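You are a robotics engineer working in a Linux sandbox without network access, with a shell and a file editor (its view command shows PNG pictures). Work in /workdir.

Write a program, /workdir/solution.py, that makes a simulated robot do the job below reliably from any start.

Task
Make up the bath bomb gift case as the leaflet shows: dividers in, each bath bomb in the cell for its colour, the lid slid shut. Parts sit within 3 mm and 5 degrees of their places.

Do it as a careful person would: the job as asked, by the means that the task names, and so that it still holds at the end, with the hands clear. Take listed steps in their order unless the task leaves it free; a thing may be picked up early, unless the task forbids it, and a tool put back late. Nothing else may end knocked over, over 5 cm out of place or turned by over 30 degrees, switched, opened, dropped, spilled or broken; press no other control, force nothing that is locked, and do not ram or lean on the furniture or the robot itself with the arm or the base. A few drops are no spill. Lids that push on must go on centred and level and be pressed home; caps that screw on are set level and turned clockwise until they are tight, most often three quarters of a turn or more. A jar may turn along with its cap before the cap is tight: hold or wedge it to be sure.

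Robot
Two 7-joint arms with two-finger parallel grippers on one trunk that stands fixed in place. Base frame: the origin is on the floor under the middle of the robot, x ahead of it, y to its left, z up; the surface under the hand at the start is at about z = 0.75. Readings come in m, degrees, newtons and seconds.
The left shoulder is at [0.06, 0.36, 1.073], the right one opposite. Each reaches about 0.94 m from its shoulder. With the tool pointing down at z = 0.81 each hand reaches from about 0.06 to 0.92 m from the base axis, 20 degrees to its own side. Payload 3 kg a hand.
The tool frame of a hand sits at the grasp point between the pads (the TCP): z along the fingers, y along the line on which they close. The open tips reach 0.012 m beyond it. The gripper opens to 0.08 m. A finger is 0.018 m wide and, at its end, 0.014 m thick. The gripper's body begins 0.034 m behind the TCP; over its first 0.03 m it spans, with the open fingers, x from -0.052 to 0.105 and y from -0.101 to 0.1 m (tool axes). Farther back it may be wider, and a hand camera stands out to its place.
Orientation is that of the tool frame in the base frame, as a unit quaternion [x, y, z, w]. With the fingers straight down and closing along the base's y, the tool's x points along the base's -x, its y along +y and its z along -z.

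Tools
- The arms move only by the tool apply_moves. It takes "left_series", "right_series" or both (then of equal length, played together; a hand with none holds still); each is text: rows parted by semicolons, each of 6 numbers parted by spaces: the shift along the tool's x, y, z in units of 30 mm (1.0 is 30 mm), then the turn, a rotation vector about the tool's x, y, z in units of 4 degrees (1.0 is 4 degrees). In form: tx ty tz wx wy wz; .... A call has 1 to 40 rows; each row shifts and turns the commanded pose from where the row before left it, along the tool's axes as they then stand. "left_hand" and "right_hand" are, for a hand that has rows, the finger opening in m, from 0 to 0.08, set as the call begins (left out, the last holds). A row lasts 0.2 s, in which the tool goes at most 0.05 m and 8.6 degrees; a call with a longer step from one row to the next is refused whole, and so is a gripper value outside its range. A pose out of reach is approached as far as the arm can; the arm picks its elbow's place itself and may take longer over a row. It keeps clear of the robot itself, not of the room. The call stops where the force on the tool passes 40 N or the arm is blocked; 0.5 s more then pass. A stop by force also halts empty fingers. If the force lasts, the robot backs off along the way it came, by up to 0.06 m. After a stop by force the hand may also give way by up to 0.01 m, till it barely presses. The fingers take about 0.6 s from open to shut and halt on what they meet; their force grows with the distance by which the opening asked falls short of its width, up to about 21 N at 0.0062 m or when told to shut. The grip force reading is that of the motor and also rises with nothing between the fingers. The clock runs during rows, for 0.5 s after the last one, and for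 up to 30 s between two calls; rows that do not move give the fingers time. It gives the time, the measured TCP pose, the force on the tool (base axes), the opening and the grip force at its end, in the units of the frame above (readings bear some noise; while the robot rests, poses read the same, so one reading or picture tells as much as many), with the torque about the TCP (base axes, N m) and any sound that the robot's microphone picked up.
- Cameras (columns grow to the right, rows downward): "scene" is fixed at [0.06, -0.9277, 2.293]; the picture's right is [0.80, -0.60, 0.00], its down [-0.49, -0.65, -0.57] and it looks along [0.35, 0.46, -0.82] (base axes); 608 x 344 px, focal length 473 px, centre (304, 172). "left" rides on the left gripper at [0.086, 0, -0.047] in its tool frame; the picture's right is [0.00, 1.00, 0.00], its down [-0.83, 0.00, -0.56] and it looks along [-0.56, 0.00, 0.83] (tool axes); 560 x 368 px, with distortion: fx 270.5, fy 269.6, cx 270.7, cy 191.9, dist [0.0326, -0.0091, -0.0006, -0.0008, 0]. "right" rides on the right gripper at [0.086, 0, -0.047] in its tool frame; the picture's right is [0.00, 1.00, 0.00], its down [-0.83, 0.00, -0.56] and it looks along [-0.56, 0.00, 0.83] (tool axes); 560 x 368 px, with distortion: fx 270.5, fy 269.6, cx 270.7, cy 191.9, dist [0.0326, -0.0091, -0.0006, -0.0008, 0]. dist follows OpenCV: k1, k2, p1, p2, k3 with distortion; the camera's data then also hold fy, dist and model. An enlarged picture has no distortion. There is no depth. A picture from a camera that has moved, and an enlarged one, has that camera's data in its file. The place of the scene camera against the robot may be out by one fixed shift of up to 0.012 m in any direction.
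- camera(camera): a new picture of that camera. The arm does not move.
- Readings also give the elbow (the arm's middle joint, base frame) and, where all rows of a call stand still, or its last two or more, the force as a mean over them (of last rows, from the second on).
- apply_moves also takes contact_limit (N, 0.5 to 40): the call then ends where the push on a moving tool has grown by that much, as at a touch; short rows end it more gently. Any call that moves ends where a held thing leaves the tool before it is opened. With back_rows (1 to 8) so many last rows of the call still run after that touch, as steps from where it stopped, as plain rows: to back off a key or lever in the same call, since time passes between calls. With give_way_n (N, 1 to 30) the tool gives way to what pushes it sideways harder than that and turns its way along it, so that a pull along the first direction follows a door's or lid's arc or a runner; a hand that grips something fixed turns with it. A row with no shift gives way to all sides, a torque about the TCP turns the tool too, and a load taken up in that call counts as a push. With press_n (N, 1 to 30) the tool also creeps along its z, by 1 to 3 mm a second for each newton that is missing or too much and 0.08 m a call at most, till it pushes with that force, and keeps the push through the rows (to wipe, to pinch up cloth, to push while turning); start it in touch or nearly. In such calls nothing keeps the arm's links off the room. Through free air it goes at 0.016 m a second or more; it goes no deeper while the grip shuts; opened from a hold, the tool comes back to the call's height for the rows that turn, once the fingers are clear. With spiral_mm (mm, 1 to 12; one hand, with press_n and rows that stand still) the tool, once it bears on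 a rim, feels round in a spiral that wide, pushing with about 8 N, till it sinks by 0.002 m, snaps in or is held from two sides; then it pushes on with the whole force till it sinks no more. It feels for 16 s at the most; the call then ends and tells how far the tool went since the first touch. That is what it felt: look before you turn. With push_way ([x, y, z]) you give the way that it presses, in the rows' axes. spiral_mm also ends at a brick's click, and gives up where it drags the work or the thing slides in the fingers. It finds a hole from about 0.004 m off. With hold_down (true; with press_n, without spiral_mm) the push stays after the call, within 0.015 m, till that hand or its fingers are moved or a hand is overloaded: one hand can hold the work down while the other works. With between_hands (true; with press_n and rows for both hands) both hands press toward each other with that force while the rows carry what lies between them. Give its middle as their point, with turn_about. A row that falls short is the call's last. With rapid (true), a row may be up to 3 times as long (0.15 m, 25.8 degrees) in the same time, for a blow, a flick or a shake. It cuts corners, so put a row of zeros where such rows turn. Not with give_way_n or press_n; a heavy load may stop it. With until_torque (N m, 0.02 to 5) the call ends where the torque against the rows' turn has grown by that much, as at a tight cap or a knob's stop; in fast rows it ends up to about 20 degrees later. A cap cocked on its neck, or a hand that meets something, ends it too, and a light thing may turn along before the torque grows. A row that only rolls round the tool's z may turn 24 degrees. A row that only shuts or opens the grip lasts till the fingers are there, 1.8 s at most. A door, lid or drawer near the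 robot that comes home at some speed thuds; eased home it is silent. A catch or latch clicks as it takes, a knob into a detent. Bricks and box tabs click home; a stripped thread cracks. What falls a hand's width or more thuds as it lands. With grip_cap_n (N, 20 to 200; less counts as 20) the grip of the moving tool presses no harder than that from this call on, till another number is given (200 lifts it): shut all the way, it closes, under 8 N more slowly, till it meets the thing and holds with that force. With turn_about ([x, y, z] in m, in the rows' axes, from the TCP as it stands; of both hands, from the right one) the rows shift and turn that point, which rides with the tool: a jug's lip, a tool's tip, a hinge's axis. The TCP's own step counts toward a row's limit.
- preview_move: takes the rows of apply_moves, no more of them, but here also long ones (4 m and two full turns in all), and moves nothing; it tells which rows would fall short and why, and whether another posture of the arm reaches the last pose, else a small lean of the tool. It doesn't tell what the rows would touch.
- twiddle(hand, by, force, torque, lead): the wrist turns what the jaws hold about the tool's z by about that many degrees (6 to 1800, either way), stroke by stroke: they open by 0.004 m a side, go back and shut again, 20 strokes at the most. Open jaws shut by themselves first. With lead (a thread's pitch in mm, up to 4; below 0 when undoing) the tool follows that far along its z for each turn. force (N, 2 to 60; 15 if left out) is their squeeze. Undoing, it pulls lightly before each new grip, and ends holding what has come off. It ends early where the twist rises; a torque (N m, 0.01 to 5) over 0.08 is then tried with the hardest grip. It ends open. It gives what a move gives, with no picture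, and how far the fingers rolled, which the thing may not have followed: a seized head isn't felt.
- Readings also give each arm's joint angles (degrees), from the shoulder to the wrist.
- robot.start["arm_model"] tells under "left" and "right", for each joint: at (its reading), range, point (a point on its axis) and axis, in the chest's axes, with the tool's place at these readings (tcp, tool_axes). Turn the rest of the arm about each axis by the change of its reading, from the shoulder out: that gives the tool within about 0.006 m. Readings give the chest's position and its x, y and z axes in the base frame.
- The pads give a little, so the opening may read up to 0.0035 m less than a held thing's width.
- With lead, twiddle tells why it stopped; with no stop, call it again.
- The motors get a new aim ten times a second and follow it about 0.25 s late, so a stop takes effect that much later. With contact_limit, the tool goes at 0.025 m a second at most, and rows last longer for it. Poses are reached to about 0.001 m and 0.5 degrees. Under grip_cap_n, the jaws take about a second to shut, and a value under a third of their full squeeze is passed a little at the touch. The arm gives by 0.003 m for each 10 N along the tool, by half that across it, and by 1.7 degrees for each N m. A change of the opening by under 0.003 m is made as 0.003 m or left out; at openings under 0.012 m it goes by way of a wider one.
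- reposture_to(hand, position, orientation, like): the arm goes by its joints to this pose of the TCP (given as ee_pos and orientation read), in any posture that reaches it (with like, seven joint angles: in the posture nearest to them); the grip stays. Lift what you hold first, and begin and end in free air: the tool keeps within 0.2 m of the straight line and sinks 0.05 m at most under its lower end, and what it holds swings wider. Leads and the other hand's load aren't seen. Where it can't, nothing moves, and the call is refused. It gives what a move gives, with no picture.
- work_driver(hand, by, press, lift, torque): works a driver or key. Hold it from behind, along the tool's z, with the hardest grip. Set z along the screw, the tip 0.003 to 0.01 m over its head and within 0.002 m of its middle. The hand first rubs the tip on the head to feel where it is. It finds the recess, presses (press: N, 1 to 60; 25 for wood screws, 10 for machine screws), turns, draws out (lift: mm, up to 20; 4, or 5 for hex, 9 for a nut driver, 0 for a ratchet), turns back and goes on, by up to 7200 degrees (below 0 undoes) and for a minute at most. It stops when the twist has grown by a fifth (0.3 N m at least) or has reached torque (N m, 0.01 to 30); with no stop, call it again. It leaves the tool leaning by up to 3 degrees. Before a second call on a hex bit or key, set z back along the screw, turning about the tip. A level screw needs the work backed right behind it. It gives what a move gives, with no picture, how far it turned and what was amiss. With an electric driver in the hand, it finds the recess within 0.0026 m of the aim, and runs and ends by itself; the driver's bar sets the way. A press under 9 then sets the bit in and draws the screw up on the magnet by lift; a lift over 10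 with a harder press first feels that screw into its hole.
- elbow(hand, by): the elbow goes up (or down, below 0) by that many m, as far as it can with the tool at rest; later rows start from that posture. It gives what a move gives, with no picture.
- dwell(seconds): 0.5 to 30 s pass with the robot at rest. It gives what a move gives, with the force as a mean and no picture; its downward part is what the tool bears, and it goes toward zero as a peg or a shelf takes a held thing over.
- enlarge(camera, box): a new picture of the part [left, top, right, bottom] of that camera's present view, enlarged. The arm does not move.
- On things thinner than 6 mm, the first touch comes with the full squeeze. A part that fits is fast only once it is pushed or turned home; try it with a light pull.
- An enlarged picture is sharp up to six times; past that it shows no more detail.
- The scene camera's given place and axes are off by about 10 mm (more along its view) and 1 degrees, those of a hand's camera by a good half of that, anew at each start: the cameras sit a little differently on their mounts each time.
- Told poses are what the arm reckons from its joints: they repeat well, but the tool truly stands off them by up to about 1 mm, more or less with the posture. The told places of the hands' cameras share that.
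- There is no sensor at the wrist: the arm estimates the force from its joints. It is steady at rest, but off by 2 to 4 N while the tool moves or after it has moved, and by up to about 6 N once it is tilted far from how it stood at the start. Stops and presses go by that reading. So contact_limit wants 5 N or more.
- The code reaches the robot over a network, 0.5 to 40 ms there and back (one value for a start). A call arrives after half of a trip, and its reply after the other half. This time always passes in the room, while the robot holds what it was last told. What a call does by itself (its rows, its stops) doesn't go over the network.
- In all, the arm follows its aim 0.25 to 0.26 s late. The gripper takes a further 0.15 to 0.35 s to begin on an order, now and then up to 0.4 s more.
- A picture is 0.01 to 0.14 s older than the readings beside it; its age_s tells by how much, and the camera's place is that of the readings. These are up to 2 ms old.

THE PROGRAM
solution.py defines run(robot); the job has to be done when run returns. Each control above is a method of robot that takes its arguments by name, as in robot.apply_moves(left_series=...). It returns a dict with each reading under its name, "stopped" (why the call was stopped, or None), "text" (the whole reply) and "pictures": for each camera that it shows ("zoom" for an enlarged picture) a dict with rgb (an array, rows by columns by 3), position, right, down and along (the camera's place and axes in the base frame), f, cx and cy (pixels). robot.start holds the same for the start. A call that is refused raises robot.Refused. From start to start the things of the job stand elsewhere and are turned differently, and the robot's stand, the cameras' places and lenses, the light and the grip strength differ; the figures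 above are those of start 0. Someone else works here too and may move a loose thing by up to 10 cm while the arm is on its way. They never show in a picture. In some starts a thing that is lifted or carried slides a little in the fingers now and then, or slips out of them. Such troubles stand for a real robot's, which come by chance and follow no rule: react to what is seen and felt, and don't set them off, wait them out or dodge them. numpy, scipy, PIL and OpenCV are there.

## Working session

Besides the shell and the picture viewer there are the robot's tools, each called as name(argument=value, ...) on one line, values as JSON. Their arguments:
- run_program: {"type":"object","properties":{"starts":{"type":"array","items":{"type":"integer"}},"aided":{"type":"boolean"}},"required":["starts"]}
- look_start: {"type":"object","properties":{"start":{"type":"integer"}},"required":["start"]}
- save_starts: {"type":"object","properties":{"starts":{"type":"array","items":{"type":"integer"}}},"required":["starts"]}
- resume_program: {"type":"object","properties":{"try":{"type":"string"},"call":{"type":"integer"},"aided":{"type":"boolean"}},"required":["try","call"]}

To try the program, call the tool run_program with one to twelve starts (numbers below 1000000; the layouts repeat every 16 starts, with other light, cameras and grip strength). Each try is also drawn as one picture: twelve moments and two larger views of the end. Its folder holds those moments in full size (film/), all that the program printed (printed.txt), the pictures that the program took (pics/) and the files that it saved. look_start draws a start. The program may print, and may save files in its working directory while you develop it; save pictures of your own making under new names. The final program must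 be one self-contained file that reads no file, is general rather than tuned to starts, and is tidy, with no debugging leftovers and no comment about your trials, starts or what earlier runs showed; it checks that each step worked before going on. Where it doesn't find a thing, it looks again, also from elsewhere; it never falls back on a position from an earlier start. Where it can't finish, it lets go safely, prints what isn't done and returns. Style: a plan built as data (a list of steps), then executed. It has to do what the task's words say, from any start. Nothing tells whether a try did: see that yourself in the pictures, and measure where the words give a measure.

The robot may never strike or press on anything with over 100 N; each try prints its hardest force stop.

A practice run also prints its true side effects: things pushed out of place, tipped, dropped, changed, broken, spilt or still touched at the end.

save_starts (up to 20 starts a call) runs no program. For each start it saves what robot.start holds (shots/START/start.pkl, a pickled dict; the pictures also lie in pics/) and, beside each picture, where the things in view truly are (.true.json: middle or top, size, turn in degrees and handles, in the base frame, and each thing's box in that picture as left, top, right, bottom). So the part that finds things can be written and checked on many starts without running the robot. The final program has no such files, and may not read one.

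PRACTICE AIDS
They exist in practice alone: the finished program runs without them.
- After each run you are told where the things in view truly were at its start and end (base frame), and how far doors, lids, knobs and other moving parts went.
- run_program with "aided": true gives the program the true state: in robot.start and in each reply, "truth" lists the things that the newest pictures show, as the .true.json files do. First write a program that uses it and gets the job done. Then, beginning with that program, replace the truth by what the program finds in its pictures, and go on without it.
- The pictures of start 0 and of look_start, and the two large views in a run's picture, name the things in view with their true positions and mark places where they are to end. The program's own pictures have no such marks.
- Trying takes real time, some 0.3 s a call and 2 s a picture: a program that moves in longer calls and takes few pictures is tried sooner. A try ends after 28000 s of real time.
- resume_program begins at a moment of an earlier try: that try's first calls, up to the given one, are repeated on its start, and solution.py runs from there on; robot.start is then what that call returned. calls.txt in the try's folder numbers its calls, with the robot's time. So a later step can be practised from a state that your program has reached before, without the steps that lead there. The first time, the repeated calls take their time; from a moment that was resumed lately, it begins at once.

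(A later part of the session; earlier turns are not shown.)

```bash
cd /workdir; cat src/p3_job.py
```

```text
# ---------------------------------------------------------------- the job

EYE_PLAY = (12, 12, 12, 1, 1, 1)
IN_HAND = (3, 3, 1, 2, 1, 1)
ANY_HEIGHT = range(-15, 16, 3)
FOUND = 0.55
LID_OUT = 195.5  # the lid's front edge then lies on the ledge, just short of the lips
DEEPEST = TABLE + RIM - 31  # any lower, the body of the gripper would meet the rim


def box_corners(pose, x, y, heights):
    return carry(pose, [(s * x, t * y, z) for s in BOTH for t in BOTH for z in heights])


class Job:
    def __init__(self, robot):
        readings = dict(robot.start)
        self.left, self.right = Arm(robot, "left", readings), Arm(robot, "right", readings)
        self.refused = robot.Refused
        self.case = self.case_home = self.tray = self.tray_home = None
        self.tray_known = self.lid_on = False
        self.dividers = []
        self.bombs = []
        self.missed_holds = []

    @property
    def case_shape(self):
        return CASES[len(self.dividers)]

    def use(self, side):
        """This arm, with the other one out of its way."""
        arm, other = (self.left, self.right) if side == "left" else (self.right, self.left)
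        other.park()
        return arm

    def let_go(self):
        for arm in (self.left, self.right):
            arm.put_back()

    def stand_clear(self):
        for arm in (self.left, self.right):
            arm.park()

    def look_again(self):
        """Forget where the loose things were, and find the case anew."""
        self.tray_known, self.bombs = False, []
        self.find_case()
        if self.left.calibrated and not self.lid_on and not self.workable(self.case):
            self.bring_case()

    # ---- the case

    def find_case(self):
        arm = self.use("left")
        for x, y in ((500, 100), (500, -50), (600, 200), (400, 100)):
            arm.travel(down(x, y, TABLE + 370), opening=80)
            guess = nudge(x + 200, y - 100, TABLE)
            view = arm.view(box_corners(guess, 200, 280, (0, RIM)))
            pose, support = locate(view, self.case_shape, guess, 220, 25, FREE)
            log("find_case", pose, support, [view], self.case_shape)  #DEV
            if support > FOUND:
                self.case = nudge(*pose[:2, 3], TABLE, rz=heading(pose))
                self.case_home = self.case if self.case_home is None else self.case_home
                return
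        raise Stuck("the case was not found")

    def calibrate(self, side, looks):
        """Work out how the hand's camera sits on its mount, from views of the case from several sides."""
        arm = self.use(side)
        arm.eye = np.eye(4)
        corners = box_corners(np.eye(4), 90, 100, (LEDGE,))
        views, seen = [], []
        for yaw, pitch, aside in looks:
            arm.look(carry(self.case, (0, 0, 45)) + carry(nudge(rz=yaw), (0, aside, 0)), 270, yaw, pitch, opening=80)
            view = arm.view(box_corners(self.case, 115, 125, (20, RIM)))
            pose, support = locate(view, self.case_shape, self.case, 40, 3, FREE, ANY_HEIGHT)
            log("cal", pose, support, [view], self.case_shape)  #DEV
            if support < FOUND:
                raise Stuck("the case is not where it was")
            views.append(view)
            seen.append(carry(inv(view.camera) @ pose, corners))

        def misses(x):
            placed = carry(self.case @ nudge(*x[:6]), corners)
            return np.ravel([carry(view.told @ nudge(*x[6:]), points) - placed for view, points in zip(views, seen)])

        play = (50, 50, 3, 0.05, 0.05, 10)
        x = np.zeros(12)
        for tolerance in (100, 3, 1):
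            x = solve(misses, x, play + EYE_PLAY, tolerance)
        if abs(misses(x)).max() > 4:
            raise Stuck("the views of the case disagree")
        arm.eye = nudge(*x[6:])
        case, support = refine(views, self.case_shape, self.case @ nudge(*x[:6]), play, (1.5, 1, 1), EYE_PLAY)
        log("calibrated %s eye %s miss %.1f" % (side, gap(np.eye(4), arm.eye).round(2), abs(misses(x)).max()), case, support)  #DEV
        self.case, arm.calibrated = case, True
        arm.balance = np.median([balance(view, case) for view in views], axis=0)

    def see_case(self, arm, blockers=()):
        """Bring the case's pose up to date from where the hand is."""
        view = arm.view(box_corners(self.case, 100, 110, (20, RIM)))
        own = view.blockers + list(blockers)
        view.blockers = own + [(nudge(*centre), BOMB_BOX) for _, centre in self.bombs]
        pose, support = refine([view], self.case_shape, self.case)
        moved = locate(view, self.case_shape, self.case, 12, 3)
        if moved[1] > support + 0.06:
            pose, support = moved
        log("see_case", pose, support, [view], self.case_shape)  #DEV
        if support < FOUND:
            raise Stuck("the case is not where it was")
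        self.case = pose
        view.blockers = own + [(pose, self.case_shape.boxes)] + [(pose @ seat, shape.boxes) for shape, seat in self.dividers]
        return view

    def workable(self, case):
        left = [case @ down(x, y, z) for x, y in ((SLOT_X, 0), (0, -SLOT_Y)) for z in (35, 110)]
        right = [self.right.leaning(case @ down(CELL_X, y, z), lean, carry(case, (CELL_X, y, z)))
                 for y, z, lean in ((CELL_Y, 65, 8), (CELL_Y, 110, 8), (0, 50, 4))]
        return all(map(self.left.reaches, left)) and all(map(self.right.reaches, right))

    def bring_case(self):
        """Draw the case toward the robot by its end wall until both hands reach into it."""
        if self.workable(self.case) and abs(heading(self.case)) < 8:
            return
        arm = self.use("left")
        holds = [down(x, 99, LEDGE - 1) @ nudge(ry=-lean) for x, lean in ((-28, 0), (-55, 0), (-55, 10))]
        hold = next((hold for hold in holds if arm.reaches(self.case @ hold)), holds[-1])
        arm.travel(raised(self.case @ hold, 110), opening=30)
        self.see_case(arm)
        goal = nudge(*self.case[:3, 3])
        while not self.workable(nudge(x=4) @ goal):
            goal = nudge(x=-2) @ goal
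        arm.move(raised(self.case @ hold, 25))
        arm.touch_down(self.case @ hold)
        arm.take("the wall of the case", 5, 13)
        arm.move(goal @ hold, pace=8)
        arm.release()
        self.case = goal
        arm.travel(raised(self.case @ hold, 110))
        self.see_case(arm)

    # ---- the tray with the dividers and the lid

    def find_tray(self):
        arm = self.use("left")
        middle = nudge(-35, 270) @ self.case_home if self.tray is None else self.tray
        for x, y in ((0, 0), (90, 0), (-90, 0), (0, 100), (0, -100)):
            pose = nudge(middle[0, 3] + x, middle[1, 3] + y, TABLE)
            for reach, turn in ((130, 20), (15, 3)):
                arm.look(pose[:3, 3], 400, 0, 22, opening=80)
                view = arm.view(box_corners(pose, 170 + reach, 135 + reach, (18,)))
                pose, support = locate(view, TRAY, pose, reach, turn, FLAT, count=1)
                log("tray", pose, support, [view], TRAY)  #DEV
            if support > 0.6:
                self.tray, self.tray_known = pose, True
                return
        raise Stuck("the tray with the dividers and the lid was not found")

    def pull_tray(self, shape, pose):
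        """Draw the tray by this divider until the hand reaches the last one and stays clear of the leaflet.

        True if that was needed.
        """
        arm = self.left
        by = max(0, self.tray[0, 3] - self.tray_home[0, 3] + 35)
        while not arm.reaches(nudge(x=-by) @ self.tray @ down(140, 12, 36)):
            by += 2
        if by > 6:
            self.take_divider(shape, pose)
            arm.move(nudge(x=-by) @ arm.pose, pace=8)
            arm.release()
            self.tray = nudge(x=-by) @ self.tray
        return by > 6

    def push_tray_back(self):
        by = self.tray_home[0, 3] - self.tray[0, 3]
        if by < 41:
            return
        arm = self.use("left")
        hold = self.tray @ down(-159, 0, 23, -90)
        arm.travel(raised(hold, 30), opening=36)
        arm.touch_down(hold)
        arm.take("the rim of the tray", 1, 16)
        arm.move(nudge(x=by - 10) @ hold, pace=8)
        arm.release()
        self.tray = nudge(x=by - 10) @ self.tray

    # ---- dividers

    def divider_in_tray(self, shape, holder):
        arm = self.left
        guess = self.tray @ nudge(holder, 0, 36)
        arm.travel(raised(guess @ nudge(-50, 15) @ shape.hold, 84), opening=11)
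        view = arm.view(box_corners(guess, 15, shape.half + 12, (0, -DIVIDER_HEIGHT)))
        poses = [guess @ nudge(x, y, rz=yaw) for x in range(-6, 7) for y in range(-6, 7) for yaw in (-1, -0.5, 0, 0.5, 1)]
        pose, support = sweep(view, shape, poses, LEVEL)
        log("divider %s" % gap(guess, pose).round(1), pose, support, [view], shape)  #DEV
        if support < FOUND:
            raise Stuck("the divider is not in its holder")
        self.tray = pose @ nudge(-holder, gap(pose, guess)[1], -36)
        self.tray[2, 3] = TABLE
        self.tray_home = self.tray if self.tray_home is None else self.tray_home
        return pose

    def divider_in_case(self, shape, seat):
        """By how much each end of the divider stands proud of its seat."""
        arm = self.left
        arm.look(carry(self.case @ seat, (0, 0, 0)), 220, -45, 30, opening=0)
        view = self.see_case(arm)
        seat = self.case @ seat
        poses = [seat @ nudge(z=(a + b) / 2, rx=np.degrees((a - b) / 2 / shape.half))
                 for a in np.arange(0, 30, 1.5) for b in np.arange(0, 30, 1.5)]
        pose, support = sweep(view, shape, poses, (0.5, 3, 2, 1, 0.3, 0.3))
        rises = carry(inv(seat) @ pose, [(0, s * shape.half, 0) for s in BOTH])[:, 2]
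        log("in case %s" % rises.round(1), pose, support, [view], shape)  #DEV
        if support < FOUND:
            raise Stuck("the divider is not seen in the case")
        return rises

    def take_divider(self, shape, pose):
        """Grip the divider where it stands. Gives its pose in the hand."""
        arm = self.left
        hold = pose @ shape.hold
        arm.travel(raised(hold, 30), opening=11)
        arm.align(raised(hold, 30), (1, 0.6, 1, 0.6, 0.3, 0.5))
        if gap(self.tray, pose)[0] > 130:  # the fingers must be nearly shut to pass the rim of the tray
            arm.advance(gap(arm.pose, hold)[2] - 11, contact_limit=15)
            arm.send([np.zeros(6)] * 5, 5.5)
        arm.advance(gap(arm.pose, hold)[2], pace=4, contact_limit=12)
        arm.take("the divider", 2, 6)
        return inv(arm.view().tool) @ pose

    def divider_in_hand(self, shape, held):
        """The divider's pose in the hand, put right sideways by the hand's own camera."""
        arm = self.left
        view = arm.view(carry(arm.pose @ held, [(s * 12, y, 0) for s in BOTH for y in (shape.half + 8, 25)]))
        pose, support = refine([view], shape, view.tool @ held, (1, 0.05, 0.05, 0.02, 0.1, 0.5), (1.5, 1, 0.5))
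        log("held %s" % gap(inv(shape.hold), inv(view.tool) @ pose).round(2), pose, support, [view], shape)  #DEV
        return inv(view.tool) @ pose

    def insert_divider(self, shape, held, seat):
        """Lower the divider into its slots, as far as the gripper can go, and let it sink from there."""
        arm = self.left
        over_rim, over_liner = RIM - FLOOR + 6, LINER - FLOOR + 5
        for height in (CARRY - 25, over_rim):
            arm.travel(raised(self.case @ seat @ inv(held), height), pace=25)
            arm.check_load()
            self.see_case(arm, [(arm.pose @ held, shape.boxes * (2, 1.02, 1))])
        goal = self.case @ seat @ inv(held)
        for tolerance, start, end in (((0.3, 0.6, 1, 0.3, 0.25, 0.3), over_rim, goal[2, 3] + over_liner),
                                      ((LOOSE, 0.17, LOOSE, LOOSE, LOOSE, 0.08), over_liner, DEEPEST)):
            arm.align(raised(goal, start), tolerance)
            arm.check_load()
            if not arm.advance(arm.pose[2, 3] - end, pace=3, contact_limit=12):
                raise Stuck("the divider met something on its way down")
        arm.release()

    def seat_divider(self, shape, seat):
        """See that the divider is down in its slots, and press on it with shut fingers while it is not."""
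        arm = self.left
        for _ in range(4):
            rises = self.divider_in_case(shape, seat)
            if rises.max() < 1.8:
                self.dividers.append((shape, seat))
                return
            top = self.case @ seat @ down(0, np.clip(4 * (rises[0] - rises[1]), -15, 15), 12, -90)
            arm.travel(raised(top, rises.max() + 5))
            arm.advance(rises.max() + 7, pace=3, contact_limit=12)
        raise Stuck("the divider does not go down into its slots")

    def fit_divider(self, shape, holder, x, y, yaw):
        arm = self.use("left")
        seat = nudge(x, y, FLOOR + DIVIDER_HEIGHT, rz=yaw)
        if not self.tray_known:
            self.find_tray()
        pose = self.divider_in_tray(shape, holder)
        if self.pull_tray(shape, pose):
            pose = self.divider_in_tray(shape, holder)
        held = self.take_divider(shape, pose)
        arm.lift(CARRY)
        self.insert_divider(shape, self.divider_in_hand(shape, held), seat)
        self.seat_divider(shape, seat)

    # ---- bombs

    def over_case(self, centre):
        return (abs(carry(inv(self.case), centre)[:2]) < (94, 103)).all()

    def cell_of(self, centre):
        x, y, z = carry(inv(self.case), centre)
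        if self.over_case(centre) and z < LINER + 5:
            return round(x / CELL_X), round(y / CELL_Y)
        return None

    def see_cells(self):
        """Bring the list of bombs up to date for those in the case."""
        arm = self.use("right")
        arm.look(carry(self.case, (0, 0, LINER)), 240, 0, 10, opening=80)
        view = self.see_case(arm)
        seen = [bomb for bomb in bombs_in(view) if self.over_case(bomb[1])]
        log("cells %s" % [(c[0], self.cell_of(p)) for c, p in seen], None, None, [view], [p for _, p in seen])  #DEV
        self.bombs = seen + [bomb for bomb in self.bombs if not self.over_case(bomb[1])]
        return view

    def spare_bombs(self, colour):
        """Bombs of this colour that are not in a cell of theirs: those seen before, then those of new looks."""
        for look in (None, ("right", 20, -310), ("right", -120, -100), ("right", 60, -520), ("left", 0, 250),
                     ("right", 130, -150), ("right", -150, -600), ("left", -120, 450)):
            if look:
                arm = self.use(look[0])
                arm.look((self.case[0, 3] + look[1], self.case[1, 3] + look[2], TABLE), 420, 0, 25, opening=80)
                view = arm.view()
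                seen = [bomb for bomb in bombs_in(view) if not self.over_case(bomb[1]) and bomb[1][0] < 1000]
                log("bombs %s" % [(c[0], p.round().tolist()) for c, p in seen], None, None, [view], [p for _, p in seen])  #DEV
                self.bombs = seen + [bomb for bomb in self.bombs if self.over_case(bomb[1])]
            spare = [centre for kind, centre in self.bombs if kind == colour and self.cell_of(centre) not in CELLS[colour]]
            yield from sorted(spare, key=lambda centre: norm(centre - self.case[:3, 3]))

    def bomb_hold(self, arm, centre):
        """The pose and the opening for a grip that is low and little turned, with the hand clear of the rest."""
        others = np.array([other for _, other in self.bombs if norm(other - centre) > 30] + [np.zeros(3)])
        hand = [(x, s * y, z) for s in BOTH for x in (-10, 0, 10) for y, z in ((29, 12), (43, 12), (43, -6), (53, -20))]
        hand += [(x, y, -34) for x in range(-30, 106, 15) for y in range(-100, 101, 20) if x < 35 or abs(y) < 35]
        choices = []
        for yaw in range(-90, 91, 5):
            for above in (2, 10, 18):
                hold = arm.leaning(down(*centre[:2], max(centre[2] + above, TABLE + 32), yaw), 25, centre)
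                points = carry(hold, hand)
                room = min(norm(points[:, None] - others, axis=2).min() - BOMB_RADIUS,
                           (abs(carry(inv(self.case), points)) - (94, 103, RIM)).max(1).min())
                missed = sum(norm(gap(hold, other)) < 25 for other in self.missed_holds)
                choices.append((min(room, 4) - 0.02 * abs(yaw) - 0.3 * above - 5 * missed, hold))
        return max(choices, key=lambda choice: choice[0])[1], 58

    def take_bomb(self, colour, centres):
        """Grip the first of these bombs that a close look bears out. Gives the arm and the bomb's middle in its hand."""
        for centre in centres:
            far = self.right.leaning(down(*centre), 20, centre)
            arm = self.use("right" if self.right.reaches(far) else "left")
            hold, opening = self.bomb_hold(arm, centre)
            arm.travel(hold @ nudge(z=-80), opening)
            view = arm.view(box_corners(nudge(*centre), 45, 45, (0,)))
            near = [seen for kind, seen in bombs_in(view, centre[2]) if kind == colour and norm(seen - centre) < 25]
            self.bombs = [bomb for bomb in self.bombs if norm(bomb[1] - centre) > 20]
            if not near:
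                log("bomb missing", None, None, [view], [centre])  #DEV
                continue
            centre, support = fit_bomb(view, near, radii=(2, 1.5, 1))
            log("bomb", nudge(*centre), support, [view], [centre])  #DEV
            hold, opening = self.bomb_hold(arm, centre)
            self.missed_holds.append(hold)
            arm.move(hold @ nudge(z=-38), opening=opening)
            if not arm.advance(gap(arm.pose, hold)[2], contact_limit=15):
                raise Stuck("the hand met something on its way to the bomb")
            arm.take("the bomb", 30, 48)
            self.missed_holds.pop()
            return arm, carry(inv(arm.pose), centre) * (1, 0, 1)
        raise Stuck("no %s bomb was found" % colour)

    def set_bomb(self, arm, held, colour, cell):
        """Let the bomb go over the middle of the cell, as low as the walls allow."""
        x, y = cell[0] * CELL_X, cell[1] * CELL_Y
        lowest = {0: LINER + 4.5, 1: LEDGE + 2, -1: RIM + 2}[cell[1]]

        def over_cell(tips):
            pose = self.case @ down(x, y, tips + 12) @ nudge(-held[0], -held[1])
            pose = arm.leaning(pose, 12, carry(pose, held))
            return raised(pose, TABLE + tips - box_corners(pose, 9, 40, (12,))[:, 2].min())

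        arm.travel(over_cell(100), pace=25)
        self.see_case(arm, [(arm.pose @ nudge(*held), BOMB_BOX * 1.1)])
        view = arm.view(box_corners(arm.pose @ nudge(*held), 30, 30, (0,)))
        guesses = carry(view.tool, [held + (x, 0, z) for x in (-4, 0, 4) for z in (-3, 1, 5, 9)])
        centre, support = fit_bomb(view, guesses, (3, 3, 3))
        log("in hand %s %s" % (held.round(1), carry(inv(view.tool), centre).round(1)), nudge(*centre), support, [view], [centre])  #DEV
        if support > FOUND:
            held = carry(inv(view.tool), centre)
        if arm.opening > 25:
            above = over_cell(lowest) @ nudge(z=-14)
            arm.move(above, pace=15)
            arm.align(above, (0.6, 0.6, 1.5, 2, 2, 2))
            arm.advance(gap(arm.pose, over_cell(lowest))[2], contact_limit=12)
            note("release", carry(inv(self.case) @ arm.pose, held).round(1) - (x, y, 0))  #DEV
        arm.release(8, 100 - lowest)
        if cell[0] < 0:
            arm.move(nudge(x=40) @ arm.pose)
        view = self.see_case(arm)
        self.bombs += [bomb for bomb in bombs_in(view) if self.cell_of(bomb[1]) == cell]
        if not self.filled(colour, cell):
            log("not in cell", None, None, [view], [])  #DEV
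            raise Stuck("the bomb is not in its cell")

    def filled(self, colour, cell):
        return any(kind == colour and self.cell_of(centre) == cell for kind, centre in self.bombs)

    def place_bomb(self, colour, cell):
        if not self.bombs:
            self.see_cells()
        if not self.filled(colour, cell):
            self.set_bomb(*self.take_bomb(colour, self.spare_bombs(colour)), colour, cell)

    def roll_bomb(self, centre, middle):
        """Roll a bomb to the middle of its cell under the shut fingers; it goes half as far as they do."""
        arm = self.right
        touch = arm.leaning(down(*centre) @ nudge(z=-BOMB_RADIUS - 10), 12, centre)
        arm.travel(touch @ nudge(z=-20), opening=0)
        arm.align(touch @ nudge(z=-20), (1.5, 1.5, 0.7, 2, 2, 2))
        arm.advance(gap(arm.pose, touch)[2], pace=4)
        arm.move(nudge(*2 * (middle - centre)) @ arm.pose, pace=2)
        arm.advance(-20)

    def centre_bombs(self):
        """See that every cell has its bomb, and roll those that lie off the middle."""
        for _ in range(4):
            view = self.see_cells()
            if not all(self.filled(colour, cell) for colour, cells in CELLS.items() for cell in cells):
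                for colour, cells in CELLS.items():
                    for cell in cells:
                        self.place_bomb(colour, cell)
                continue
            middles = [carry(self.case, (x * CELL_X, y * CELL_Y, FLOOR + BOMB_RADIUS)) for x in (-1, 0, 1) for y in (-1, 0, 1)]
            around = np.array([(x, y, 0) for x in (-2.5, 0, 2.5) for y in (-4, 0, 4)])
            centres = [fit_bomb(view, middle + around, (10, 10, 0.1), in_cell=True)[0] for middle in middles]
            note("offsets", (np.array(centres) - middles)[:, :2].round(1).tolist())  #DEV
            off = [(centre, middle) for centre, middle in zip(centres, middles) if norm(centre - middle) > 1.8]
            if not off:
                return
            for centre, middle in off:
                self.roll_bomb(centre, middle)
        raise Stuck("the bombs do not all lie in the middle of their cells")

    # ---- the lid

    def lid_at(self, out, rise=0.0):
        """The lid's pose when it is slid out this far."""
        return self.case @ nudge(0, out + 1.5, LEDGE + rise)

    def find_lid(self):
        arm = self.use("left")
        guess = self.tray @ LID_ON_TRAY
        for distance, reach, turn, play, rises in ((260, 20, 4, LEVEL, (0,)), (380, 130, 30, FREE, (-22, -8, 0, 14))):
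            arm.look(guess[:3, 3], distance, 0, 25, opening=80)
            view = arm.view(box_corners(guess, 90 + reach, 100 + reach, (0, 20)))
            pose, support = locate(view, LID, guess, reach, turn, play, rises)
            log("lid", pose, support, [view], LID)  #DEV
            if support > FOUND:
                return pose
        raise Stuck("the lid was not found")

    def lid_on_case(self):
        """The pose of the lid over the cells: in its grooves, or riding on one rail or on both."""
        arm = self.use("left")
        arm.look(carry(self.case, (0, 0, LEDGE)), 260, 0, 25, opening=80)
        view = self.see_case(arm)
        view.blockers = view.blockers[:1]
        poses = [self.lid_at(out, rise) @ nudge(x, ry=roll) for rise, roll in ((5, 3.2), (0, 0), (5, -3.2), (10, 0))
                 for out in range(-3, 25) for x in range(-3, 4)]
        pose, support = sweep(view, LID, poses, (2, 2, 1, 0.5, 0.5, 1))
        log("lid shut %s" % gap(self.lid_at(0), pose).round(2), pose, support, [view], LID)  #DEV
        if support < FOUND:
            raise Stuck("the lid is not seen on the case")
        return pose

    def take_lid(self, pose):
        """Grip the lid by its handle. Gives its pose in the hand."""
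        arm = self.left
        hold = pose @ down(0, HANDLE_Y, 17.5)
        arm.travel(hold @ nudge(z=-25), opening=28)
        arm.touch_down(hold)
        arm.take("the handle of the lid", 8, 15)
        return inv(arm.pose) @ pose

    def lid_in_hand(self, held):
        """The lid's pose in the left hand, as the right camera sees it before the case's open end."""
        self.left.check_load()
        hand = [(self.left.pose, HAND_BOXES)]
        self.see_case(self.right, hand)
        guess = self.left.pose @ held
        view = self.right.view(box_corners(guess, 95, 105, (-10, 10)))
        view.blockers += hand
        about = nudge(0, HANDLE_Y, 12)
        poses = [guess @ about @ nudge(x, 0, z, rx=sag) @ inv(about)
                 for x in range(-3, 4) for z in range(-2, 3) for sag in np.arange(-4, 4.1, 0.5)]
        pose, support = max(refine([view], LID, guess, IN_HAND), sweep(view, LID, poses, IN_HAND), key=lambda fit: fit[1])
        log("lid held %s" % gap(guess, pose).round(2), pose, support, [view], LID)  #DEV
        if support < FOUND:
            raise Stuck("the lid is not seen in the hand")
        return inv(self.left.pose) @ pose

    def start_lid(self, held):
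        """Lay the lid's front edge on the ledge, swaying so that it drops between the rails, and start it
        under their lips."""
        def nose_down(out, x=0.0, rise=0.0):
            return self.lid_at(out, rise - 0.5) @ nudge(x, rx=0.6) @ inv(held)

        for sway in (3.5, 5):
            zigzag = ((0, 9), (sway, 7), (-sway, 5), (sway, 3), (-sway, 1), (0, 0))
            self.left.move(*[nose_down(LID_OUT, x, rise) for x, rise in zigzag], pace=3)
            self.left.move(nose_down(LID_OUT - 21), pace=4, contact_limit=15)
            lid = self.left.pose @ self.lid_in_hand(held)
            _, y, z = carry(inv(self.case) @ lid, [(s * 89, -100.5, 0) for s in BOTH]).max(0)
            note("front edge", round(y, 1), round(z, 1))  #DEV
            if y < 81 and z < LEDGE + 3.5:
                return
            self.left.move(nose_down(LID_OUT), pace=4)
        raise Stuck("the lid does not go into its grooves")

    def slide_lid(self, held):
        arm = self.left
        arm.lift(100)
        arm.move(self.lid_at(LID_OUT, 30) @ inv(held), pace=15)
        self.right.look(carry(self.case, (0, 110, LEDGE)), 280, 45, 30, opening=80)
        held = self.lid_in_hand(held)
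        arm.move(self.lid_at(LID_OUT, 14) @ inv(held), pace=8)
        held = self.lid_in_hand(held)
        try:
            self.start_lid(held)
            self.right.park()
            arm.move(*[self.lid_at(out, 0.2) @ inv(held) for out in (140, -2)], contact_limit=15)
            if gap(self.lid_at(0), arm.pose @ held)[1] > 10:
                raise Stuck("the lid jams in its grooves")
        except Stuck:
            arm.move(self.lid_at(LID_OUT + 5, 0.2) @ inv(held), pace=8)
            self.right.park()
            raise
        arm.release(12)

    def is_shut(self, lid):
        _, y, z = abs(carry(inv(self.lid_at(0)) @ lid, [(s * 89, 0, 0) for s in BOTH])).max(0)
        return y < 2.2 and z < 4

    def shut_lid(self):
        arm = self.left
        if self.lid_on:
            lid = self.lid_on_case()
            if self.is_shut(lid):
                return
            held = self.take_lid(lid)
            arm.move(self.case @ nudge(y=LID_OUT) @ inv(self.case) @ arm.pose, pace=8)
            arm.taken_at, self.lid_on = self.tray @ LID_ON_TRAY @ inv(held), False
        else:
            held = self.take_lid(self.find_lid())
        self.slide_lid(held)
        self.lid_on = True
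        if not self.is_shut(self.lid_on_case()):
            raise Stuck("the lid is not shut")
```

run_program(starts=[16,17,26,20,23,31], aided=true)

```text
start 16: the program ran to its end; ended at 258 s after 243 calls; force stops 0; side effects: none; picture: runs/025_start16/film.png
truly, at the start (base frame, m): wooden gift case middle [0.753, -0.115, 0.781], turned -90.0 degrees; long divider middle [0.769, 0.165, 0.77], turned -90.0 degrees; short divider middle [0.825, 0.165, 0.77], turned -90.0 degrees; long divider middle [0.741, 0.165, 0.77], turned -90.0 degrees; short divider middle [0.797, 0.165, 0.77], turned -90.0 degrees; pink bath bomb middle [0.585, -0.283, 0.78], turned -90.0 degrees; pink bath bomb middle [0.584, -0.349, 0.78], turned -90.0 degrees; yellow bath bomb middle [0.584, -0.415, 0.78], turned -90.0 degrees; blue bath bomb middle [0.651, -0.283, 0.78], turned -90.0 degrees; yellow bath bomb middle [0.65, -0.349, 0.78], turned -90.0 degrees; pink bath bomb middle [0.65, -0.415, 0.78], turned -90.0 degrees; blue bath bomb middle [0.717, -0.283, 0.78], turned -90.0 degrees; blue bath bomb middle [0.716, -0.415, 0.78], turned 153.0 degrees; yellow bath bomb middle [0.689, -0.52, 0.772], turned 134.0 degrees; sliding lid middle [0.625, 0.168, 0.782], turned -90.0 degrees; white kit tray middle [0.65, -0.349, 0.759], turned -90.0 degrees
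truly, at the end (base frame, m): wooden gift case middle [0.66, -0.116, 0.781], turned -90.0 degrees; long divider middle [0.732, 0.165, 0.77], turned -89.0 degrees; short divider middle [0.787, 0.166, 0.77], turned -89.0 degrees; long divider middle [0.703, 0.165, 0.77], turned -89.0 degrees; short divider middle [0.758, 0.165, 0.77], turned -89.0 degrees; pink bath bomb middle [0.585, -0.283, 0.78], turned -90.0 degrees; pink bath bomb middle [0.584, -0.349, 0.78], turned -90.0 degrees; yellow bath bomb middle [0.584, -0.415, 0.78], turned -90.0 degrees; blue bath bomb middle [0.651, -0.283, 0.78], turned -90.0 degrees; yellow bath bomb middle [0.65, -0.349, 0.78], turned -90.0 degrees; pink bath bomb middle [0.65, -0.415, 0.78], turned -90.0 degrees; blue bath bomb middle [0.717, -0.283, 0.78], turned -90.0 degrees; blue bath bomb middle [0.716, -0.415, 0.78], turned 153.0 degrees; yellow bath bomb middle [0.689, -0.52, 0.772], turned 134.0 degrees; sliding lid middle [0.588, 0.166, 0.782], turned -90.0 degrees; white kit tray middle [0.65, -0.349, 0.759], turned -90.0 degrees
find the tray: the tray with the dividers and the lid was not found
fit the far long divider: the divider met something on its way down
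fit the far long divider: the divider met something on its way down
fit the far long divider: the tray with the dividers and the lid was not found
fit the far long divider: the tray with the dividers and the lid was not found
fit the far long divider: the tray with the dividers and the lid was not found
Not done: fit the far long divider; fit the near long divider; fit the right short divider; fit the left short divider

start 17: the program ran to its end; ended at 225 s after 197 calls; force stops 0; side effects: none; picture: runs/025_start17/film.png
truly, at the start (base frame, m): wooden gift case middle [0.662, 0.092, 0.781], turned -92.0 degrees; long divider middle [0.716, 0.358, 0.77], turned -93.0 degrees; short divider middle [0.771, 0.355, 0.77], turned -93.0 degrees; long divider middle [0.688, 0.359, 0.77], turned -93.0 degrees; short divider middle [0.743, 0.357, 0.77], turned -93.0 degrees; pink bath bomb middle [0.513, -0.076, 0.78], turned -92.0 degrees; pink bath bomb middle [0.511, -0.142, 0.78], turned -92.0 degrees; yellow bath bomb middle [0.508, -0.208, 0.78], turned -92.0 degrees; blue bath bomb middle [0.579, -0.078, 0.78], turned -92.0 degrees; yellow bath bomb middle [0.576, -0.144, 0.78], turned -92.0 degrees; pink bath bomb middle [0.567, -0.289, 0.772], turned -28.0 degrees; blue bath bomb middle [0.645, -0.081, 0.78], turned -92.0 degrees; blue bath bomb middle [0.642, -0.147, 0.78], turned -92.0 degrees; yellow bath bomb middle [0.64, -0.213, 0.78], turned -92.0 degrees; sliding lid middle [0.572, 0.367, 0.782], turned -93.0 degrees; grey kit tray middle [0.632, 0.362, 0.761], turned -93.0 degrees
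truly, at the end (base frame, m): wooden gift case middle [0.638, 0.092, 0.781], turned -90.0 degrees; long divider middle [0.61, 0.092, 0.771], turned -90.0 degrees; short divider middle [0.638, 0.124, 0.771], turned 0.0 degrees; long divider middle [0.666, 0.092, 0.771], turned -90.0 degrees; short divider middle [0.637, 0.061, 0.771], turned 0.0 degrees; pink bath bomb middle [0.513, -0.076, 0.78], turned -92.0 degrees; pink bath bomb middle [0.511, -0.142, 0.78], turned -92.0 degrees; yellow bath bomb middle [0.508, -0.208, 0.78], turned -92.0 degrees; blue bath bomb middle [0.579, -0.078, 0.78], turned -92.0 degrees; yellow bath bomb middle [0.576, -0.144, 0.78], turned -92.0 degrees; pink bath bomb middle [0.567, -0.289, 0.772], turned -28.0 degrees; blue bath bomb middle [0.645, -0.081, 0.78], turned -92.0 degrees; blue bath bomb middle [0.642, -0.147, 0.78], turned -92.0 degrees; yellow bath bomb middle [0.64, -0.213, 0.78], turned -92.0 degrees; sliding lid middle [0.539, 0.367, 0.782], turned -92.0 degrees; grey kit tray middle [0.598, 0.362, 0.761], turned -92.0 degrees

start 26: the program ran to its end; ended at 286 s after 241 calls; force stops 0; side effects: none; picture: runs/025_start26/film.png
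truly, at the start (base frame, m): wooden gift case middle [0.802, -0.096, 0.781], turned -92.0 degrees; long divider middle [0.869, 0.165, 0.77], turned -90.0 degrees; short divider middle [0.925, 0.165, 0.77], turned -90.0 degrees; long divider middle [0.841, 0.165, 0.77], turned -90.0 degrees; short divider middle [0.897, 0.165, 0.77], turned -90.0 degrees; pink bath bomb middle [0.648, -0.281, 0.78], turned -89.0 degrees; pink bath bomb middle [0.649, -0.347, 0.78], turned -89.0 degrees; yellow bath bomb middle [0.651, -0.413, 0.78], turned -89.0 degrees; blue bath bomb middle [0.714, -0.28, 0.78], turned -89.0 degrees; yellow bath bomb middle [0.715, -0.346, 0.78], turned -89.0 degrees; pink bath bomb middle [0.725, -0.493, 0.772], turned -154.0 degrees; blue bath bomb middle [0.78, -0.278, 0.78], turned -89.0 degrees; blue bath bomb middle [0.781, -0.344, 0.78], turned -89.0 degrees; yellow bath bomb middle [0.849, -0.512, 0.772], turned 169.0 degrees; sliding lid middle [0.725, 0.168, 0.782], turned -90.0 degrees; grey kit tray middle [0.785, 0.165, 0.761], turned -90.0 degrees
truly, at the end (base frame, m): wooden gift case middle [0.675, -0.096, 0.781], turned -90.0 degrees; long divider middle [0.647, -0.096, 0.771], turned -90.0 degrees; short divider middle [0.675, -0.064, 0.771], turned 0.0 degrees; long divider middle [0.703, -0.096, 0.771], turned -90.0 degrees; short divider middle [0.675, -0.127, 0.771], turned 1.0 degrees; pink bath bomb middle [0.648, -0.281, 0.78], turned -89.0 degrees; pink bath bomb middle [0.649, -0.347, 0.78], turned -89.0 degrees; yellow bath bomb middle [0.651, -0.413, 0.78], turned -89.0 degrees; blue bath bomb middle [0.714, -0.28, 0.78], turned -89.0 degrees; yellow bath bomb middle [0.715, -0.346, 0.78], turned -89.0 degrees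; pink bath bomb middle [0.725, -0.493, 0.772], turned -154.0 degrees; blue bath bomb middle [0.78, -0.278, 0.78], turned -89.0 degrees; blue bath bomb middle [0.781, -0.344, 0.78], turned -89.0 degrees; yellow bath bomb middle [0.849, -0.512, 0.772], turned 169.0 degrees; sliding lid middle [0.631, 0.167, 0.782], turned -90.0 degrees; white kit tray middle [0.715, -0.346, 0.759], turned -89.0 degrees
fit the left short divider: the divider met something on its way down

start 20: the program ran to its end; ended at 284 s after 239 calls; force stops 0; side effects: none; picture: runs/025_start20/film.png
truly, at the start (base frame, m): wooden gift case middle [0.727, 0.113, 0.781], turned -105.0 degrees; long divider middle [0.776, 0.397, 0.77], turned -91.0 degrees; short divider middle [0.832, 0.396, 0.77], turned -91.0 degrees; long divider middle [0.748, 0.398, 0.77], turned -91.0 degrees; short divider middle [0.804, 0.396, 0.77], turned -91.0 degrees; pink bath bomb middle [0.591, -0.081, 0.78], turned -87.0 degrees; pink bath bomb middle [0.595, -0.147, 0.78], turned -87.0 degrees; yellow bath bomb middle [0.599, -0.212, 0.78], turned -87.0 degrees; blue bath bomb middle [0.657, -0.077, 0.78], turned -87.0 degrees; yellow bath bomb middle [0.629, -0.312, 0.772], turned 105.0 degrees; pink bath bomb middle [0.665, -0.208, 0.78], turned -87.0 degrees; blue bath bomb middle [0.723, -0.073, 0.78], turned -87.0 degrees; blue bath bomb middle [0.727, -0.139, 0.78], turned -87.0 degrees; yellow bath bomb middle [0.748, -0.31, 0.772], turned -159.0 degrees; sliding lid middle [0.632, 0.403, 0.782], turned -91.0 degrees; white kit tray middle [0.661, -0.143, 0.759], turned -87.0 degrees
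truly, at the end (base frame, m): wooden gift case middle [0.621, 0.111, 0.781], turned -90.0 degrees; long divider middle [0.593, 0.111, 0.771], turned -90.0 degrees; short divider middle [0.621, 0.143, 0.771], turned 0.0 degrees; long divider middle [0.649, 0.111, 0.771], turned -90.0 degrees; short divider middle [0.621, 0.08, 0.771], turned 0.0 degrees; pink bath bomb middle [0.591, -0.081, 0.78], turned -87.0 degrees; pink bath bomb middle [0.595, -0.147, 0.78], turned -87.0 degrees; yellow bath bomb middle [0.599, -0.212, 0.78], turned -87.0 degrees; blue bath bomb middle [0.657, -0.077, 0.78], turned -87.0 degrees; yellow bath bomb middle [0.629, -0.312, 0.772], turned 105.0 degrees; pink bath bomb middle [0.665, -0.208, 0.78], turned -87.0 degrees; blue bath bomb middle [0.723, -0.073, 0.78], turned -87.0 degrees; blue bath bomb middle [0.727, -0.139, 0.78], turned -87.0 degrees; yellow bath bomb middle [0.748, -0.31, 0.772], turned -159.0 degrees; sliding lid middle [0.59, 0.403, 0.782], turned -91.0 degrees; grey kit tray middle [0.647, 0.399, 0.761], turned -91.0 degrees
fit the right short divider: the load slid in the fingers

start 23: the program ran to its end; ended at 293 s after 248 calls; force stops 0; side effects: none; picture: runs/025_start23/film.png
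truly, at the start (base frame, m): wooden gift case middle [0.724, 0.069, 0.781], turned -75.0 degrees; long divider middle [0.767, 0.352, 0.77], turned -87.0 degrees; short divider middle [0.823, 0.355, 0.77], turned -87.0 degrees; long divider middle [0.739, 0.351, 0.77], turned -87.0 degrees; short divider middle [0.795, 0.354, 0.77], turned -87.0 degrees; pink bath bomb middle [0.579, -0.134, 0.78], turned -90.0 degrees; pink bath bomb middle [0.579, -0.2, 0.78], turned -90.0 degrees; yellow bath bomb middle [0.579, -0.266, 0.78], turned -90.0 degrees; blue bath bomb middle [0.645, -0.134, 0.78], turned -90.0 degrees; yellow bath bomb middle [0.645, -0.2, 0.78], turned -90.0 degrees; pink bath bomb middle [0.645, -0.266, 0.78], turned -90.0 degrees; blue bath bomb middle [0.711, -0.134, 0.78], turned -90.0 degrees; blue bath bomb middle [0.689, -0.369, 0.772], turned 100.0 degrees; yellow bath bomb middle [0.711, -0.266, 0.78], turned -90.0 degrees; sliding lid middle [0.623, 0.347, 0.782], turned -87.0 degrees; white kit tray middle [0.645, -0.2, 0.759], turned -90.0 degrees
truly, at the end (base frame, m): wooden gift case middle [0.655, 0.07, 0.781], turned -90.0 degrees; long divider middle [0.626, 0.071, 0.771], turned -90.0 degrees; short divider middle [0.655, 0.102, 0.771], turned 0.0 degrees; long divider middle [0.683, 0.071, 0.771], turned -90.0 degrees; short divider middle [0.655, 0.039, 0.771], turned 0.0 degrees; pink bath bomb middle [0.579, -0.134, 0.78], turned -90.0 degrees; pink bath bomb middle [0.579, -0.2, 0.78], turned -90.0 degrees; yellow bath bomb middle [0.579, -0.266, 0.78], turned -90.0 degrees; blue bath bomb middle [0.645, -0.134, 0.78], turned -90.0 degrees; yellow bath bomb middle [0.645, -0.2, 0.78], turned -90.0 degrees; pink bath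 bomb middle [0.645, -0.266, 0.78], turned -90.0 degrees; blue bath bomb middle [0.711, -0.134, 0.78], turned -90.0 degrees; blue bath bomb middle [0.689, -0.369, 0.772], turned 100.0 degrees; yellow bath bomb middle [0.711, -0.266, 0.78], turned -90.0 degrees; sliding lid middle [0.591, 0.347, 0.782], turned -87.0 degrees; grey kit tray middle [0.653, 0.347, 0.761], turned -87.0 degrees
fit the far long divider: the divider met something on its way down

start 31: the program ran to its end; ended at 375 s after 310 calls; force stops 0; side effects: none; picture: runs/025_start31/film.png
truly, at the start (base frame, m): wooden gift case middle [0.71, -0.096, 0.781], turned -93.0 degrees; long divider middle [0.768, 0.198, 0.77], turned -87.0 degrees; short divider middle [0.824, 0.201, 0.77], turned -87.0 degrees; long divider middle [0.74, 0.196, 0.77], turned -87.0 degrees; short divider middle [0.796, 0.199, 0.77], turned -87.0 degrees; pink bath bomb middle [0.562, -0.279, 0.78], turned -86.0 degrees; pink bath bomb middle [0.567, -0.345, 0.78], turned -86.0 degrees; yellow bath bomb middle [0.572, -0.41, 0.78], turned -86.0 degrees; blue bath bomb middle [0.628, -0.274, 0.78], turned -86.0 degrees; yellow bath bomb middle [0.619, -0.503, 0.772], turned 127.0 degrees; pink bath bomb middle [0.638, -0.405, 0.78], turned -86.0 degrees; blue bath bomb middle [0.694, -0.269, 0.78], turned -86.0 degrees; blue bath bomb middle [0.699, -0.334, 0.78], turned -86.0 degrees; yellow bath bomb middle [0.749, -0.509, 0.772], turned -70.0 degrees; sliding lid middle [0.624, 0.191, 0.782], turned -87.0 degrees; grey kit tray middle [0.684, 0.193, 0.761], turned -87.0 degrees
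truly, at the end (base frame, m): wooden gift case middle [0.675, -0.094, 0.781], turned -90.0 degrees; long divider middle [0.736, 0.195, 0.77], turned -86.0 degrees; short divider middle [0.791, 0.202, 0.77], turned -86.0 degrees; long divider middle [0.704, -0.094, 0.771], turned -90.0 degrees; short divider middle [0.763, 0.2, 0.77], turned -86.0 degrees; pink bath bomb middle [0.562, -0.279, 0.78], turned -86.0 degrees; pink bath bomb middle [0.567, -0.345, 0.78], turned -86.0 degrees; yellow bath bomb middle [0.572, -0.41, 0.78], turned -86.0 degrees; blue bath bomb middle [0.628, -0.274, 0.78], turned -86.0 degrees; yellow bath bomb middle [0.619, -0.503, 0.772], turned 127.0 degrees; pink bath bomb middle [0.638, -0.405, 0.78], turned -86.0 degrees; blue bath bomb middle [0.694, -0.269, 0.78], turned -86.0 degrees; blue bath bomb middle [0.699, -0.334, 0.78], turned -86.0 degrees; yellow bath bomb middle [0.749, -0.509, 0.772], turned -70.0 degrees; sliding lid middle [0.59, 0.19, 0.782], turned -86.0 degrees; white kit tray middle [0.633, -0.34, 0.759], turned -86.0 degrees
fit the near long divider: the load slid in the fingers
fit the near long divider: the divider met something on its way down
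fit the near long divider: the divider met something on its way down
fit the near long divider: the divider met something on its way down
fit the near long divider: the divider met something on its way down
Not done: fit the near long divider; fit the right short divider; fit the left short divider
```

```bash
cd /workdir; cat dev/lg.sh; W=190 dev/lg.sh '025_*16' 'find the tray' | grep -v align | head -150
```

```text
#!/bin/bash
# lg.sh run-glob [from-pattern]
for r in /workdir/runs/$1; do echo "## $r"; sed -n "/${2:-=====}/,\$p" $r/log.txt | grep -v -e '^      align' | grep -v -P '^   mv(?!.*STOP)' | sed 's/  */ /g' | cut -c1-${W:-170}; done
## /workdir/runs/025_start16
===== find the tray
tray [682.38 165.86 750. ] yaw 0.01 sup 0.56 #012
tray [682.25 165.47 749.99] yaw -0.48 sup 0.37 #013
tray [683.11 163.46 750. ] yaw 0.34 sup 0.61 #014
tray [681.59 164.75 749.99] yaw 0.65 sup 0.42 #015
tray [682.18 165.84 749.99] yaw -0.01 sup 0.78 #016
tray [681.25 164.12 749.99] yaw 0.28 sup 0.59 #017
tray [685.88 166.69 749.99] yaw 0.03 sup 0.52 #018
tray [682.99 165.98 749.99] yaw -0.41 sup 0.38 #019
tray [684.85 165.07 749.99] yaw 0.20 sup 0.51 #020
tray [685.24 165.88 749.99] yaw 0.08 sup 0.52 #021
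STUCK the tray with the dividers and the lid was not found
===== find the tray
find_case [ 661.2 -115.45 746.83] yaw 0.34 sup 0.96 #022
tray [682.37 165.76 750. ] yaw -0.00 sup 0.62 #023
tray [681.02 166.79 749.99] yaw 0.09 sup 0.53 #024
tray [682.79 165.83 750. ] yaw 0.12 sup 0.64 #025
tray [685.23 164.05 750. ] yaw 0.21 sup 0.53 #026
tray [682.22 166.03 749.99] yaw 0.07 sup 0.80 #027
tray [681.83 166.12 749.98] yaw 0.16 sup 0.62 #028
===== fit the far long divider
divider [ 2.4 1.2 -0.4 0. -0. 0.2] [740.19 167.48 785.55] yaw 0.37 sup 0.81 #029
 TRUTH in hand long divider [-24.0, 0.0, 1.0] 0
divider [-0.8 1.5 -0.3 0. -0. 0.5] [704.39 167.77 785.69] yaw 0.83 sup 0.80 #030
held [-0.66 0.16 0. -0.17 0.03 -0.06] [703.86 167.5 903.1 ] yaw 0.80 sup 0.73 #031
see_case [ 660.33 -115.59 747. ] yaw 0.36 sup 0.92 #032
see_case [ 660.19 -115.71 746.55] yaw 0.34 sup 0.97 #033
 TRUTH in hand long divider [-25.0, 0.0, 3.0] 0
 TRUTH in hand long divider [-24.0, -0.0, -1.0] 8
 mv l t=120.8 n=9 [688.9 -94.3 790.1] yaw -89.6 F [-0.6, 0.8, 2.5] open 3.7 23.0 STOP stopped in row 9 (left hand): the force on the tool changed by as much as was asked; the c 
STUCK the divider met something on its way down
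===== fit the far long divider
 TRUTH in hand long divider [-24.0, -0.0, -4.0] 14
find_case [ 661.02 -115.42 746.89] yaw 0.35 sup 0.97 #034
tray [645.64 163.77 750. ] yaw 0.77 sup 0.64 #035
tray [645.09 163.01 750. ] yaw 0.79 sup 0.63 #036
divider [ 2.3 3.5 -0.4 0. -0. 0.3] [703.29 167.28 785.63] yaw 1.10 sup 0.81 #037
 TRUTH in hand long divider [-23.0, -0.0, 2.0] 0
held [-0.63 0.6 -0.39 0.07 0.02 -0.03] [703.31 167.4 903.58] yaw 1.12 sup 0.70 #038
see_case [ 660.53 -116.17 746.79] yaw 0.38 sup 0.91 #039
see_case [ 660.59 -116.29 746.9 ] yaw 0.38 sup 0.98 #040
 TRUTH in hand long divider [-23.0, -0.0, -1.0] 8
 mv l t=180.7 n=9 [688.7 -95.8 790.3] yaw -89.7 F [1.2, 1.5, 2.4] open 3.7 22.8 STOP stopped in row 8 (left hand): the force on the tool changed by as much as was asked; the c 
STUCK the divider met something on its way down
===== fit the far long divider
 TRUTH in hand long divider [-23.0, 0.0, -4.0] 15
find_case [ 660.88 -115.62 746.75] yaw 0.49 sup 0.96 #041
tray [646.95 164.06 749.99] yaw 0.91 sup 0.65 #042
tray [647.36 163.18 749.99] yaw 0.87 sup 0.54 #043
tray [644.78 164.89 750. ] yaw 0.65 sup 0.63 #044
tray [643.53 165.5 749.99] yaw 0.66 sup 0.57 #045
tray [646.02 164.35 750. ] yaw 0.97 sup 0.78 #046
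tray [643.66 163.33 749.99] yaw 0.88 sup 0.56 #047
tray [644.99 164.46 749.99] yaw 0.93 sup 0.50 #048
tray [647.05 165.62 749.99] yaw 0.77 sup 0.56 #049
tray [646.41 164.27 749.99] yaw 0.78 sup 0.61 #050
tray [644.26 164.83 749.98] yaw 0.30 sup 0.49 #051
STUCK the tray with the dividers and the lid was not found
===== fit the far long divider
find_case [ 661.15 -115.61 746.8 ] yaw 0.49 sup 0.91 #052
tray [647.05 164.33 749.99] yaw 0.85 sup 0.64 #053
tray [644.77 164.84 749.98] yaw 0.24 sup 0.49 #054
tray [644.91 164.88 750. ] yaw 0.68 sup 0.62 #055
tray [647.15 165.65 749.99] yaw 0.74 sup 0.55 #056
tray [645.86 164.43 750. ] yaw 0.94 sup 0.85 #057
tray [647.12 165.29 749.99] yaw 0.72 sup 0.55 #058
tray [647.5 164.47 749.99] yaw 0.92 sup 0.59 #059
tray [647.03 163.54 749.99] yaw 0.92 sup 0.52 #060
tray [646.56 164.44 749.99] yaw 0.76 sup 0.60 #061
tray [646.88 165.4 749.99] yaw 0.73 sup 0.53 #062
STUCK the tray with the dividers and the lid was not found
===== fit the far long divider
find_case [ 660.9 -115.48 746.44] yaw 0.42 sup 0.97 #063
tray [646.9 163.84 749.99] yaw 0.91 sup 0.69 #064
tray [647.13 162.83 749.99] yaw 0.87 sup 0.55 #065
tray [644.99 164.82 750. ] yaw 0.69 sup 0.63 #066
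tray [643.45 165.48 749.99] yaw 0.72 sup 0.49 #067
tray [643.16 164.42 749.99] yaw 0.99 sup 0.70 #068
tray [647.24 163.47 749.99] yaw 0.87 sup 0.54 #069
tray [647.11 164.51 749.99] yaw 0.96 sup 0.59 #070
tray [647.3 163.33 749.99] yaw 0.91 sup 0.55 #071
tray [646.69 164.42 749.99] yaw 0.74 sup 0.63 #072
tray [644.43 165.51 749.99] yaw 0.67 sup 0.47 #073
STUCK the tray with the dividers and the lid was not found
===== let go
===== take the hands clear
END wooden gift case [ 0. 0. 31.] -90.0 0
END long divider [ 72. 281. 20.] -89.0 4
END short divider [127. 282. 20.] -89.0 0
END long divider [ 43. 281. 20.] -89.0 0
END short divider [ 98. 281. 20.] -89.0 6
END pink bath bomb [ -75. -167. 30.] -90.0 0
END pink bath bomb [ -76. -233. 30.] -90.0 0
END yellow bath bomb [ -76. -299. 30.] -90.0 0
END blue bath bomb [ -9. -167. 30.] -90.0 0
END yellow bath bomb [ -10. -233. 30.] -90.0 0
END pink bath bomb [ -10. -299. 30.] -90.0 0
END blue bath bomb [ 57. -167. 30.] -90.0 0
END blue bath bomb [ 56. -299. 30.] 153.0 8
END yellow bath bomb [ 29. -404. 22.] 134.0 0
END sliding lid [-72. 282. 32.] -90.0 0
END white kit tray [ -10. -233. 9.] -90.0 0
end
```

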